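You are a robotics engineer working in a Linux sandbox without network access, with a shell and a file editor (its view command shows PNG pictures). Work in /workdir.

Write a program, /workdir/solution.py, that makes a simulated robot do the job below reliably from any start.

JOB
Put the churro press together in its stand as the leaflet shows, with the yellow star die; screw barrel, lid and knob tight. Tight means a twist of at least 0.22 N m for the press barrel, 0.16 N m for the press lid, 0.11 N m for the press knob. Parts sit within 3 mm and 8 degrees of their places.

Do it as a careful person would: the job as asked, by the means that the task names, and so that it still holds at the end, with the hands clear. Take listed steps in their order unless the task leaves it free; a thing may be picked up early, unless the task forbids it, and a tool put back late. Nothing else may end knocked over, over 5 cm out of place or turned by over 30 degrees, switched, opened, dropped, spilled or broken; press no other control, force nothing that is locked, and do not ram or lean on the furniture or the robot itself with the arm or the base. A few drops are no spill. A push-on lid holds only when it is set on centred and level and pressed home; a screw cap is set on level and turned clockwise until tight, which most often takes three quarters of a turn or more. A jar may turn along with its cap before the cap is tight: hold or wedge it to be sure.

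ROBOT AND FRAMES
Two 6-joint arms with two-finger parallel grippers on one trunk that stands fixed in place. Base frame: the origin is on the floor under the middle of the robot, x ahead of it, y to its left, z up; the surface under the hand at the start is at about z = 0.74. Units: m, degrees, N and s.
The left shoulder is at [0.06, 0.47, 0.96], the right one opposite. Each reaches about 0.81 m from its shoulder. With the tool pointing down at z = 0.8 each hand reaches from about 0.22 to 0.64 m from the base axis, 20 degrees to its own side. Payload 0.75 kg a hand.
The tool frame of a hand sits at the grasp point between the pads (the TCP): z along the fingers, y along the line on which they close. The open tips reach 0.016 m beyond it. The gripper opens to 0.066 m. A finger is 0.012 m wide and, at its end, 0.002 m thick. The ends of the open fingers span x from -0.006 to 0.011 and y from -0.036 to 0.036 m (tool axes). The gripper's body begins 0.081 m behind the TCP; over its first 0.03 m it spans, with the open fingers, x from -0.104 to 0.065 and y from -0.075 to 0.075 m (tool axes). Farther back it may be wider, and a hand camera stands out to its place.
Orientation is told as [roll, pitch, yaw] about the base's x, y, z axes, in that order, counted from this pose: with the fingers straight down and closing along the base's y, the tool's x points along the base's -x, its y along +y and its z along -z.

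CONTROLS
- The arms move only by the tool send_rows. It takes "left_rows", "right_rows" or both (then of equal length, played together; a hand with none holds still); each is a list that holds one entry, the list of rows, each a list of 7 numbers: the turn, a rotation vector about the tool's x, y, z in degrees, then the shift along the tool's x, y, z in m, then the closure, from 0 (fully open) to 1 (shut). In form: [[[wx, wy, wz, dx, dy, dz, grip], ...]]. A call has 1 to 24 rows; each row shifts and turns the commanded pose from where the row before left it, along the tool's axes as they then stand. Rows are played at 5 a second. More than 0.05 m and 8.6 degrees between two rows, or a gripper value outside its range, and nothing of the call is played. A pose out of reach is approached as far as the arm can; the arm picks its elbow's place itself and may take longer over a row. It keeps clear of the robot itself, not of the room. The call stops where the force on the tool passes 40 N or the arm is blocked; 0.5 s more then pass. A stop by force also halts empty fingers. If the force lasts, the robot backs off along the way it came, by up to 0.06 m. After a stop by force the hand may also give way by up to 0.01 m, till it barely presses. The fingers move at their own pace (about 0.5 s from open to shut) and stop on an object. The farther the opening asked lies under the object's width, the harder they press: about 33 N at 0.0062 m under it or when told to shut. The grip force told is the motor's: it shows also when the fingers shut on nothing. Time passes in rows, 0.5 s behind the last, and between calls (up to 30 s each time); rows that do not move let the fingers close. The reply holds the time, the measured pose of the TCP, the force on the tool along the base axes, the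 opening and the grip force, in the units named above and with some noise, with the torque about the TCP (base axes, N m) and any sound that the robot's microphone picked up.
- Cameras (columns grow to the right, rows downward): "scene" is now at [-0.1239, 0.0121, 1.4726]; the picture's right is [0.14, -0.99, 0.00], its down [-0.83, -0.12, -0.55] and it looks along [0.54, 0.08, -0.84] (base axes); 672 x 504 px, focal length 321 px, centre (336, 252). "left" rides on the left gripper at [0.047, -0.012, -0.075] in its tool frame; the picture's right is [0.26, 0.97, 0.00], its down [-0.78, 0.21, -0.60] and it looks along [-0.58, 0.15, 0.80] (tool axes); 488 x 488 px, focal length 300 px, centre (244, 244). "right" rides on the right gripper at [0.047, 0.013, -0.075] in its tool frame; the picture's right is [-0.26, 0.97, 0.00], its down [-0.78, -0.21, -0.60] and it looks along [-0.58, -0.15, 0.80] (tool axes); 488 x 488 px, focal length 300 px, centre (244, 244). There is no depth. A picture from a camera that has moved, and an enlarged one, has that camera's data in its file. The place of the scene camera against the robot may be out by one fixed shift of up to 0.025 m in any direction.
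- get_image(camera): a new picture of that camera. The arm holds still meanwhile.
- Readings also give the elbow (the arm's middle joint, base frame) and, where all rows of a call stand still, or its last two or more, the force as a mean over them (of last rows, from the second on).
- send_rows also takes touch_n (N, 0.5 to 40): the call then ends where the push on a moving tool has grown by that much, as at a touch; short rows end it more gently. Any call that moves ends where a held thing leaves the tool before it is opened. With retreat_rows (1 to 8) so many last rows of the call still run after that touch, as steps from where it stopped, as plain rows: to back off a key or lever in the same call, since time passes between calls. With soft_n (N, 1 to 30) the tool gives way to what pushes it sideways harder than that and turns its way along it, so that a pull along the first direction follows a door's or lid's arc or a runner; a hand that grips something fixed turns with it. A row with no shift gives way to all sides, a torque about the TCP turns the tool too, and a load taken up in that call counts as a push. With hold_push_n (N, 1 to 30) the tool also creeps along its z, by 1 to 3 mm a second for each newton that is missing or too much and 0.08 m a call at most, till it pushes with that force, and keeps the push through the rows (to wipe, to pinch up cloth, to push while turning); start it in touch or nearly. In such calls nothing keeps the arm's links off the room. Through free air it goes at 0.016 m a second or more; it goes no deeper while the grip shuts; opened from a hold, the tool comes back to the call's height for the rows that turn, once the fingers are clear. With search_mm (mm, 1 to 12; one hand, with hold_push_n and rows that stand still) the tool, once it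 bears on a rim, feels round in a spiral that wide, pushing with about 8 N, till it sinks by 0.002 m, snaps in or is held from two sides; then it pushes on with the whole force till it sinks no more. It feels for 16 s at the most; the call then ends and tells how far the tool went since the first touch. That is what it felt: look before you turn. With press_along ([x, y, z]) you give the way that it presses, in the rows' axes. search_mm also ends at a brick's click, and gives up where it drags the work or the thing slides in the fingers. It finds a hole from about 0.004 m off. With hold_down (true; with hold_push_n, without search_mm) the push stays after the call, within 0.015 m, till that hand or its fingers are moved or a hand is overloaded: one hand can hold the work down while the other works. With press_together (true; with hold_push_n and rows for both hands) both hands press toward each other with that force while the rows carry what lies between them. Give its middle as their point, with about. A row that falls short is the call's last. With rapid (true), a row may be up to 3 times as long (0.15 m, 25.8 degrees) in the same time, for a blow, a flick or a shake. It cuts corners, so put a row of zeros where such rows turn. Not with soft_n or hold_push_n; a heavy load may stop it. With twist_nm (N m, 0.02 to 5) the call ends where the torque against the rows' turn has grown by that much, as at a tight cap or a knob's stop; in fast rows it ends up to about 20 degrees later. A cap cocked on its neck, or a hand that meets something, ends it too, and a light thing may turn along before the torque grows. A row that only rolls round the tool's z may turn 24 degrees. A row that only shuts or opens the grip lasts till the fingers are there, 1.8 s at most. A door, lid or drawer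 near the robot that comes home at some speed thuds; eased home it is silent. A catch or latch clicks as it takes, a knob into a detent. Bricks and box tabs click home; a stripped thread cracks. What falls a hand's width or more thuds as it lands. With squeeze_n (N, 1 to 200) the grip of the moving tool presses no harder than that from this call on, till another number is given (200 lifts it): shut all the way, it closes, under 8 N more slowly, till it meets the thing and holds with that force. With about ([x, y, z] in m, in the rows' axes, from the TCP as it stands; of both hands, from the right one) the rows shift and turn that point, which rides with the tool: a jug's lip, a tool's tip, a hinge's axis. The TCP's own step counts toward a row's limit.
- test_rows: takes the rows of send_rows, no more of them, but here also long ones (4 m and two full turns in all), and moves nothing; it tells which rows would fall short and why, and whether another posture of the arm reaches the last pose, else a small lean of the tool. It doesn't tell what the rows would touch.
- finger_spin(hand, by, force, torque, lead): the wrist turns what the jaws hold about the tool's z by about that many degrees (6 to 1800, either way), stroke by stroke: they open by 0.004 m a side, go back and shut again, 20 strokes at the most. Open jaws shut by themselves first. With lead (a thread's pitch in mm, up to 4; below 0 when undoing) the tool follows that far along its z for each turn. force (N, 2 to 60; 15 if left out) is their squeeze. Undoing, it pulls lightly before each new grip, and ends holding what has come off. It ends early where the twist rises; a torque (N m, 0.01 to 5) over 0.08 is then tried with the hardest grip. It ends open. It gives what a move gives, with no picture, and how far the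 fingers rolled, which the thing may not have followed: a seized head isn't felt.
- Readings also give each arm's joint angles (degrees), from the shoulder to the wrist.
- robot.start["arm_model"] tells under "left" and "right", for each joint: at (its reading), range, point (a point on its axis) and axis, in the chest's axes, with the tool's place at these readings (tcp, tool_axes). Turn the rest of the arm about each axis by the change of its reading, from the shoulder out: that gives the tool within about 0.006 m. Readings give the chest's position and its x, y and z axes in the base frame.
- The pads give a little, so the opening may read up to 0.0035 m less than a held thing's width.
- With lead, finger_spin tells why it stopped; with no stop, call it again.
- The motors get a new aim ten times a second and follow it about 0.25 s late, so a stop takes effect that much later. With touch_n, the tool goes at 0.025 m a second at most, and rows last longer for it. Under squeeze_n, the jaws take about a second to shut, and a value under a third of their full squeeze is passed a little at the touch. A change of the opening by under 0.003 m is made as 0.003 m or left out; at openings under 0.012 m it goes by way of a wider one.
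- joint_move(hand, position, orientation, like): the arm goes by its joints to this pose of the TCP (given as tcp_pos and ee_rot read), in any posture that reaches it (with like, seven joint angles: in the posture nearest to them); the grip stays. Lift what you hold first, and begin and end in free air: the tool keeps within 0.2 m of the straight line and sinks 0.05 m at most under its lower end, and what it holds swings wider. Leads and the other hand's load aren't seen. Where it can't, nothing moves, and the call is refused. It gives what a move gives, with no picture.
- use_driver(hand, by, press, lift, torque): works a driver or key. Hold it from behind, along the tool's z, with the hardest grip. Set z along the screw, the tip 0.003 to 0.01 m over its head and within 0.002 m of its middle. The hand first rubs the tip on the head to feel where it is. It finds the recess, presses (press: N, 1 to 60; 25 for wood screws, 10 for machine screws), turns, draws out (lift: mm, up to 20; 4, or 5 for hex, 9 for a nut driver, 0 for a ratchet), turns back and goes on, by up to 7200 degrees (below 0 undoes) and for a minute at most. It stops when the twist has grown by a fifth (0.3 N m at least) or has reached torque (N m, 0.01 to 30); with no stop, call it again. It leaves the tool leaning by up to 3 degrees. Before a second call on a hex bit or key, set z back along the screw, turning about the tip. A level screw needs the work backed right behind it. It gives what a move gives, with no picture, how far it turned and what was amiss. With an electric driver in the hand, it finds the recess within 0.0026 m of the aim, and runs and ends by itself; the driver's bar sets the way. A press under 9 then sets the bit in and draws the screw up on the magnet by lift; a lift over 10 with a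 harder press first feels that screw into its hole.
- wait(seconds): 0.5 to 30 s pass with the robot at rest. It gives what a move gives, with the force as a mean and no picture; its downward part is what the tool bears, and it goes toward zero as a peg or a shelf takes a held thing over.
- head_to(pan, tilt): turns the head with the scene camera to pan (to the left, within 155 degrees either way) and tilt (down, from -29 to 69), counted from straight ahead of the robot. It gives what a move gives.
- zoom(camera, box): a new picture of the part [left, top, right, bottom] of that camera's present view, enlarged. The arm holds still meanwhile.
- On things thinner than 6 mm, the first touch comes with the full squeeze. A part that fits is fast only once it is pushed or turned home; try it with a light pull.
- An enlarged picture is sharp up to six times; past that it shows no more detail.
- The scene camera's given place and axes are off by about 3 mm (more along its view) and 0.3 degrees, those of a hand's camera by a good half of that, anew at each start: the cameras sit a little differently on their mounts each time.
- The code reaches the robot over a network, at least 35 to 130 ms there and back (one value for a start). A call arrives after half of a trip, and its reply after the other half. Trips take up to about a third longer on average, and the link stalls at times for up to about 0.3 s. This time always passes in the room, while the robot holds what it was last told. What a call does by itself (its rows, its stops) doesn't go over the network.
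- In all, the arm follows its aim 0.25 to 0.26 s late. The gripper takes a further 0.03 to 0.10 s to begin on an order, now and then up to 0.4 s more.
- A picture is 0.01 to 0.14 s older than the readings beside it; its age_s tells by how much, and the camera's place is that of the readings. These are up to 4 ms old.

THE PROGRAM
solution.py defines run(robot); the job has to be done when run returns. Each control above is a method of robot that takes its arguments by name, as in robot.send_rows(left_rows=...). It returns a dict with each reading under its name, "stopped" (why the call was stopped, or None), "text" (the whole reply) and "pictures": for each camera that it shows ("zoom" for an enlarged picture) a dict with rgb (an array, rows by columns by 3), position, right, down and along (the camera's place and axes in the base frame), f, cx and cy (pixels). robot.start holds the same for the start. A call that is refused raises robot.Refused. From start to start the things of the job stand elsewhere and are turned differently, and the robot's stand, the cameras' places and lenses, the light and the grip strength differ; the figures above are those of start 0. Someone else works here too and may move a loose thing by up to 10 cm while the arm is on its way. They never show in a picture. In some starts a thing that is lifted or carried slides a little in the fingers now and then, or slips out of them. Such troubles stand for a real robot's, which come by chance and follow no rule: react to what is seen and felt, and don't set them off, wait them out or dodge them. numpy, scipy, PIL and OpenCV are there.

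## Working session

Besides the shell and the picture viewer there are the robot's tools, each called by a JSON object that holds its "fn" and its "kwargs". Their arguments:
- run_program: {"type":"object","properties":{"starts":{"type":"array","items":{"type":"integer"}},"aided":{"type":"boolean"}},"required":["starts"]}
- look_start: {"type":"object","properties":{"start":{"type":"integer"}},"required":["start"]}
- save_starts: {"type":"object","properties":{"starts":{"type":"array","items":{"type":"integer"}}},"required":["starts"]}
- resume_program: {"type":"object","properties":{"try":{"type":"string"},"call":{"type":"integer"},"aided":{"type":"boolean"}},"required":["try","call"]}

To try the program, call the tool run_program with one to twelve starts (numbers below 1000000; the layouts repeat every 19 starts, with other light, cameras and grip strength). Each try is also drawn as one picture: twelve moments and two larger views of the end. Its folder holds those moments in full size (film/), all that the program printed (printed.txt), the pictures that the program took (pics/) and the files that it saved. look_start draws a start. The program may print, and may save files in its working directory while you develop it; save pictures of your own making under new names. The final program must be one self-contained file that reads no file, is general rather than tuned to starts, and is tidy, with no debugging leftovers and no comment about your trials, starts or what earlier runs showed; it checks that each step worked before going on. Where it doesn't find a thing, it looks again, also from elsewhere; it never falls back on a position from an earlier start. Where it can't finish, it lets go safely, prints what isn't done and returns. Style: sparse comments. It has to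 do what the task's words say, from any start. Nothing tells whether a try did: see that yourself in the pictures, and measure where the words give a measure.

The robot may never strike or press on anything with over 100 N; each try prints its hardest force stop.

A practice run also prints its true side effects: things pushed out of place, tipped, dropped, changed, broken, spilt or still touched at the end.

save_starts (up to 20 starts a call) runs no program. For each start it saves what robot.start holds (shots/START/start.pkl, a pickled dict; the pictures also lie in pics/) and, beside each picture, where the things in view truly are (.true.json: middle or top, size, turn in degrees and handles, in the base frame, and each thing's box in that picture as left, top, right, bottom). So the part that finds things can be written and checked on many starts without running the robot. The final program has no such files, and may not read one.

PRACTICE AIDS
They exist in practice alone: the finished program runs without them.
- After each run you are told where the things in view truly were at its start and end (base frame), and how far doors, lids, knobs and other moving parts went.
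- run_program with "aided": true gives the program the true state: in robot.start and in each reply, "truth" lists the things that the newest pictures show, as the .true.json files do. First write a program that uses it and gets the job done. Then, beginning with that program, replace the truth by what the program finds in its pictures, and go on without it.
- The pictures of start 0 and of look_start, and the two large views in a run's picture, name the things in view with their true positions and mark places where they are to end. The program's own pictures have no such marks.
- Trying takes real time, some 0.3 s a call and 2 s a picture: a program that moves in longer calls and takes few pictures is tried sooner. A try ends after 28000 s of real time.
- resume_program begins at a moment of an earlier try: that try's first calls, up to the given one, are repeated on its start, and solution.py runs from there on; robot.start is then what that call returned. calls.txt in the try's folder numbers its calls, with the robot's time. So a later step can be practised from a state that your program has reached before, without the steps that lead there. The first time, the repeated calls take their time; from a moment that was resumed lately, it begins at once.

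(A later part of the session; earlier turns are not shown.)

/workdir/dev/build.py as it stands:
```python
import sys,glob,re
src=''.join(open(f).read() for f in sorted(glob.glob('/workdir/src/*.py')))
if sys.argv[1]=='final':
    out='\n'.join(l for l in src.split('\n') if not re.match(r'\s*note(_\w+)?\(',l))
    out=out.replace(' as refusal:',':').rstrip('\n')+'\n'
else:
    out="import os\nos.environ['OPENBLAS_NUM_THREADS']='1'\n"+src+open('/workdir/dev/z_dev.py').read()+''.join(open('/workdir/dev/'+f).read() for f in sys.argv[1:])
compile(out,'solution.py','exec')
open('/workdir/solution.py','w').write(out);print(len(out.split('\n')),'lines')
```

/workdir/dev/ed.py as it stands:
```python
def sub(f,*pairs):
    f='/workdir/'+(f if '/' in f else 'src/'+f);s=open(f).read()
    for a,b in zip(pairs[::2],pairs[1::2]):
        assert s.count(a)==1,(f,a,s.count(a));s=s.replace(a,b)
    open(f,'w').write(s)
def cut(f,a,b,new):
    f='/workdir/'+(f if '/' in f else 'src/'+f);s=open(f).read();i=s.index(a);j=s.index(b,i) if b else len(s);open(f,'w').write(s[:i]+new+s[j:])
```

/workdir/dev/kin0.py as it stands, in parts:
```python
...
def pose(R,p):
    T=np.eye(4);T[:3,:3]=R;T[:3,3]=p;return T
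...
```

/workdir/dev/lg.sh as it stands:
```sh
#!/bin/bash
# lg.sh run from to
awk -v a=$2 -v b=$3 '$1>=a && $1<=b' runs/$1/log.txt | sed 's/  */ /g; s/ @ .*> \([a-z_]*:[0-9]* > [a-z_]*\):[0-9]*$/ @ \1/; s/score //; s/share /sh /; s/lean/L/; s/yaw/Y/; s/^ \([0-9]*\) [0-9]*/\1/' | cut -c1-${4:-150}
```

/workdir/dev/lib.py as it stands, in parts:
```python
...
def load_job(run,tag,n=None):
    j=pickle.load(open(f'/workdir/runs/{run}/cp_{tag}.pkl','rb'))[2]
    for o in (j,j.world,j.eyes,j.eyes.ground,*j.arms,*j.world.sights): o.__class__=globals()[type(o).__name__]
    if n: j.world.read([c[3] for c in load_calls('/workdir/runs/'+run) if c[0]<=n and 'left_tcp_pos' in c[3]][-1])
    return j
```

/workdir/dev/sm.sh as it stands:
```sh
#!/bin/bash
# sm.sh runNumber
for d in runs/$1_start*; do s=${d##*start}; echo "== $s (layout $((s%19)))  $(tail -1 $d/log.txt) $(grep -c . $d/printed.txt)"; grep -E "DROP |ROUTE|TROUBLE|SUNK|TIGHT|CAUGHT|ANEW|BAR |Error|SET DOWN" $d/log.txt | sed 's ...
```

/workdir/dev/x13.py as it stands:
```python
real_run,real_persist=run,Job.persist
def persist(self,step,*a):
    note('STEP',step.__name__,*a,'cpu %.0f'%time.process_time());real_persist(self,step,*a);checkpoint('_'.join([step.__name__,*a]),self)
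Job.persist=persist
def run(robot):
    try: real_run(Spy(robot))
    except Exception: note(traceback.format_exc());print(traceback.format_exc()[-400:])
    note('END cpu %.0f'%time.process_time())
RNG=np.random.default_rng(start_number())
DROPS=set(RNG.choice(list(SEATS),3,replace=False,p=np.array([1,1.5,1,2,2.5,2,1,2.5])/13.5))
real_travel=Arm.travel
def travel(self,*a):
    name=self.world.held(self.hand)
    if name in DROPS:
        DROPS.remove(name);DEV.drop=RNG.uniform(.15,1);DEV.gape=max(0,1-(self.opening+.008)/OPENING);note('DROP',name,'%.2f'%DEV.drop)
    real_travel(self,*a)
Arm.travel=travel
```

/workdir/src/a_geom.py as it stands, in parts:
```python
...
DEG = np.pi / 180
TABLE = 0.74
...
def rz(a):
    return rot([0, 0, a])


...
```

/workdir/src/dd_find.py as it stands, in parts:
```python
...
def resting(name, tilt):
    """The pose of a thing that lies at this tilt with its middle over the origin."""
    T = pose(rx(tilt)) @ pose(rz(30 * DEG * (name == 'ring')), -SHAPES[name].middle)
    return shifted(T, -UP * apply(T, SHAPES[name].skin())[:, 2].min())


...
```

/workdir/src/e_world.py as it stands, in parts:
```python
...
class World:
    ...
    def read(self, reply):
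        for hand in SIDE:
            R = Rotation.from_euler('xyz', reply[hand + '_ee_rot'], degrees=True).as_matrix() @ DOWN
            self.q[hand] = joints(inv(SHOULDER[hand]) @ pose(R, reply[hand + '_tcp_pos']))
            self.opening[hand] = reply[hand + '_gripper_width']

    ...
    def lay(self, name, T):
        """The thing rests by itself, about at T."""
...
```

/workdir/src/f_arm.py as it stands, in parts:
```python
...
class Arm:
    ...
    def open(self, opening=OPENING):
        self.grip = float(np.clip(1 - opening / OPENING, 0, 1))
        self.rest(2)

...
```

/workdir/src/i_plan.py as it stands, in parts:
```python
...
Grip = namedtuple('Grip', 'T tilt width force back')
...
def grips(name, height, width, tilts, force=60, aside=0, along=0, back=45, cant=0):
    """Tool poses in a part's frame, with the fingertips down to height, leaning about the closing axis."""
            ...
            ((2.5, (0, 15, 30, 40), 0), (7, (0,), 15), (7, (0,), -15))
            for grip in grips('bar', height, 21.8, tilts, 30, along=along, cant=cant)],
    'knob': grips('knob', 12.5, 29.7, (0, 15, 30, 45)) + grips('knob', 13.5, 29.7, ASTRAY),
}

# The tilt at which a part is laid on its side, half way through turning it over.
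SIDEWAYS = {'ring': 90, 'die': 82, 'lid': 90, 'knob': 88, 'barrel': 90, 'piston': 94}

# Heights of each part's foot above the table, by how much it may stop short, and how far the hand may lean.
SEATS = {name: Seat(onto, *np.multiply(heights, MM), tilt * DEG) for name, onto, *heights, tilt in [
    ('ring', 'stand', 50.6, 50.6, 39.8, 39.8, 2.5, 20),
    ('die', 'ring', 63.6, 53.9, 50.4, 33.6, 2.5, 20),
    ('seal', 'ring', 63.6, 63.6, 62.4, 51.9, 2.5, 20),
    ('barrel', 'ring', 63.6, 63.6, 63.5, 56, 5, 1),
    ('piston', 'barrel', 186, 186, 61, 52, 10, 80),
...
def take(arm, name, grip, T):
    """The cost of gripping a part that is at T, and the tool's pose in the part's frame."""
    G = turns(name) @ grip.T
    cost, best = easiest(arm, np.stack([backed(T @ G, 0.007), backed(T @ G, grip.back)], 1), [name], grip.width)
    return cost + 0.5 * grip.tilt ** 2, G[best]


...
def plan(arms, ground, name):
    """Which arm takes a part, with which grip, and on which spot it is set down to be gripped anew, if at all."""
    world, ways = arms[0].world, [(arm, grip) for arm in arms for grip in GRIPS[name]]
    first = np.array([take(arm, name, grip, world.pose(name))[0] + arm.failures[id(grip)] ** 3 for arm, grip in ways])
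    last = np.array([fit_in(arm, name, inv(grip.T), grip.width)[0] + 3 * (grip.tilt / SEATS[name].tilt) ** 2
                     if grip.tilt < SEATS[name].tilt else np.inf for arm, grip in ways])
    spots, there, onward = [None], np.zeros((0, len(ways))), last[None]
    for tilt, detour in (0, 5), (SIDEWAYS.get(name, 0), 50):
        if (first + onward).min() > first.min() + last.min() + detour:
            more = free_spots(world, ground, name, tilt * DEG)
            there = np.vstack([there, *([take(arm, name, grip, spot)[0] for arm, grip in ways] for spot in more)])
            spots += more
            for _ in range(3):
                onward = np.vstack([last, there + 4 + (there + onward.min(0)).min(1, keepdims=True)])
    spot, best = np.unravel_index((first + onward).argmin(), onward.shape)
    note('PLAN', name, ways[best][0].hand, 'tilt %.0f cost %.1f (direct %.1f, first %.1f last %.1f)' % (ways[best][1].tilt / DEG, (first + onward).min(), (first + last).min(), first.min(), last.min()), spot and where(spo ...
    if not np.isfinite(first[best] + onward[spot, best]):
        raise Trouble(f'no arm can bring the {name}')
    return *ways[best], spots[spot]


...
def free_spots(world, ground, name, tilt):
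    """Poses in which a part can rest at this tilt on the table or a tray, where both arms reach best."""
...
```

View /workdir/v/a.png

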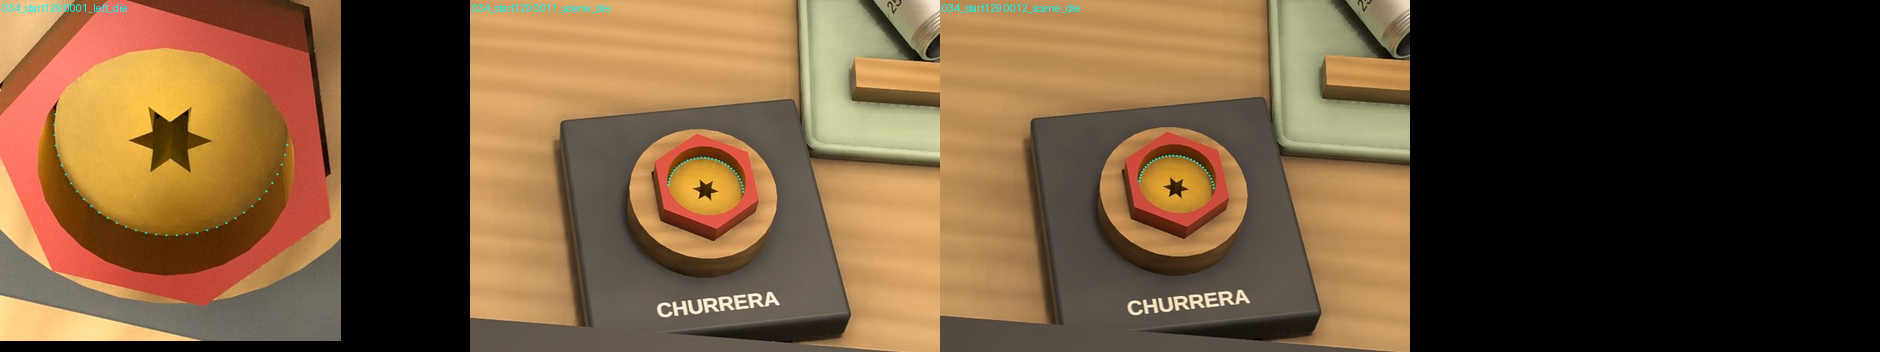

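{"fn": "resume_program", "kwargs": {"try": "031_start128", "call": 733, "aided": true}}

```text
start 128: the program ran to its end; ended at 1466 s after 396 calls; force stops 0; side effects: none; picture: runs/035_start128/film.png
truly, at the start (base frame, m): press stand middle [0.474, -0.012, 0.765], turned 92.0 degrees; nozzle ring middle [0.426, 0.169, 0.758], turned -91.0 degrees; star die middle [0.404, 0.343, 0.755], turned -2.0 degrees; sealing ring middle [0.428, 0.279, 0.756], turned -91.0 degrees; press piston middle [0.269, -0.294, 0.838], turned 43.0 degrees; handle bar middle [0.338, -0.21, 0.754], turned -90.0 degrees; press barrel middle [0.443, -0.181, 0.811], turned 83.0 degrees; press lid middle [0.454, -0.273, 0.757], turned -171.0 degrees; press knob middle [0.359, -0.416, 0.753], turned 118.0 degrees; barrel tray middle [0.388, -0.25, 0.749], turned -90.0 degrees; flat die middle [0.336, 0.15, 0.758], turned -91.0 degrees; nozzle tray middle [0.382, 0.23, 0.749], turned -91.0 degrees; round die middle [0.338, 0.31, 0.758], turned -91.0 degrees
truly, at the end (base frame, m): press stand middle [0.279, -0.055, 0.765], turned 90.0 degrees; nozzle ring middle [0.279, -0.056, 0.792], turned -90.0 degrees; star die middle [0.28, -0.056, 0.783], turned -113.0 degrees; press piston middle [0.279, -0.057, 0.89], turned -121.0 degrees; handle bar middle [0.279, -0.057, 0.97], turned 90.0 degrees; press barrel middle [0.279, -0.056, 0.861], turned -135.0 degrees; press lid middle [0.279, -0.056, 0.929], turned 19.0 degrees; press knob middle [0.279, -0.057, 0.991], turned 84.0 degrees; round die middle [0.34, 0.313, 0.758], turned -91.0 degrees; barrel tray middle [0.388, -0.254, 0.749], turned -89.0 degrees; nozzle tray middle [0.384, 0.233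, 0.749], turned -91.0 degrees
```

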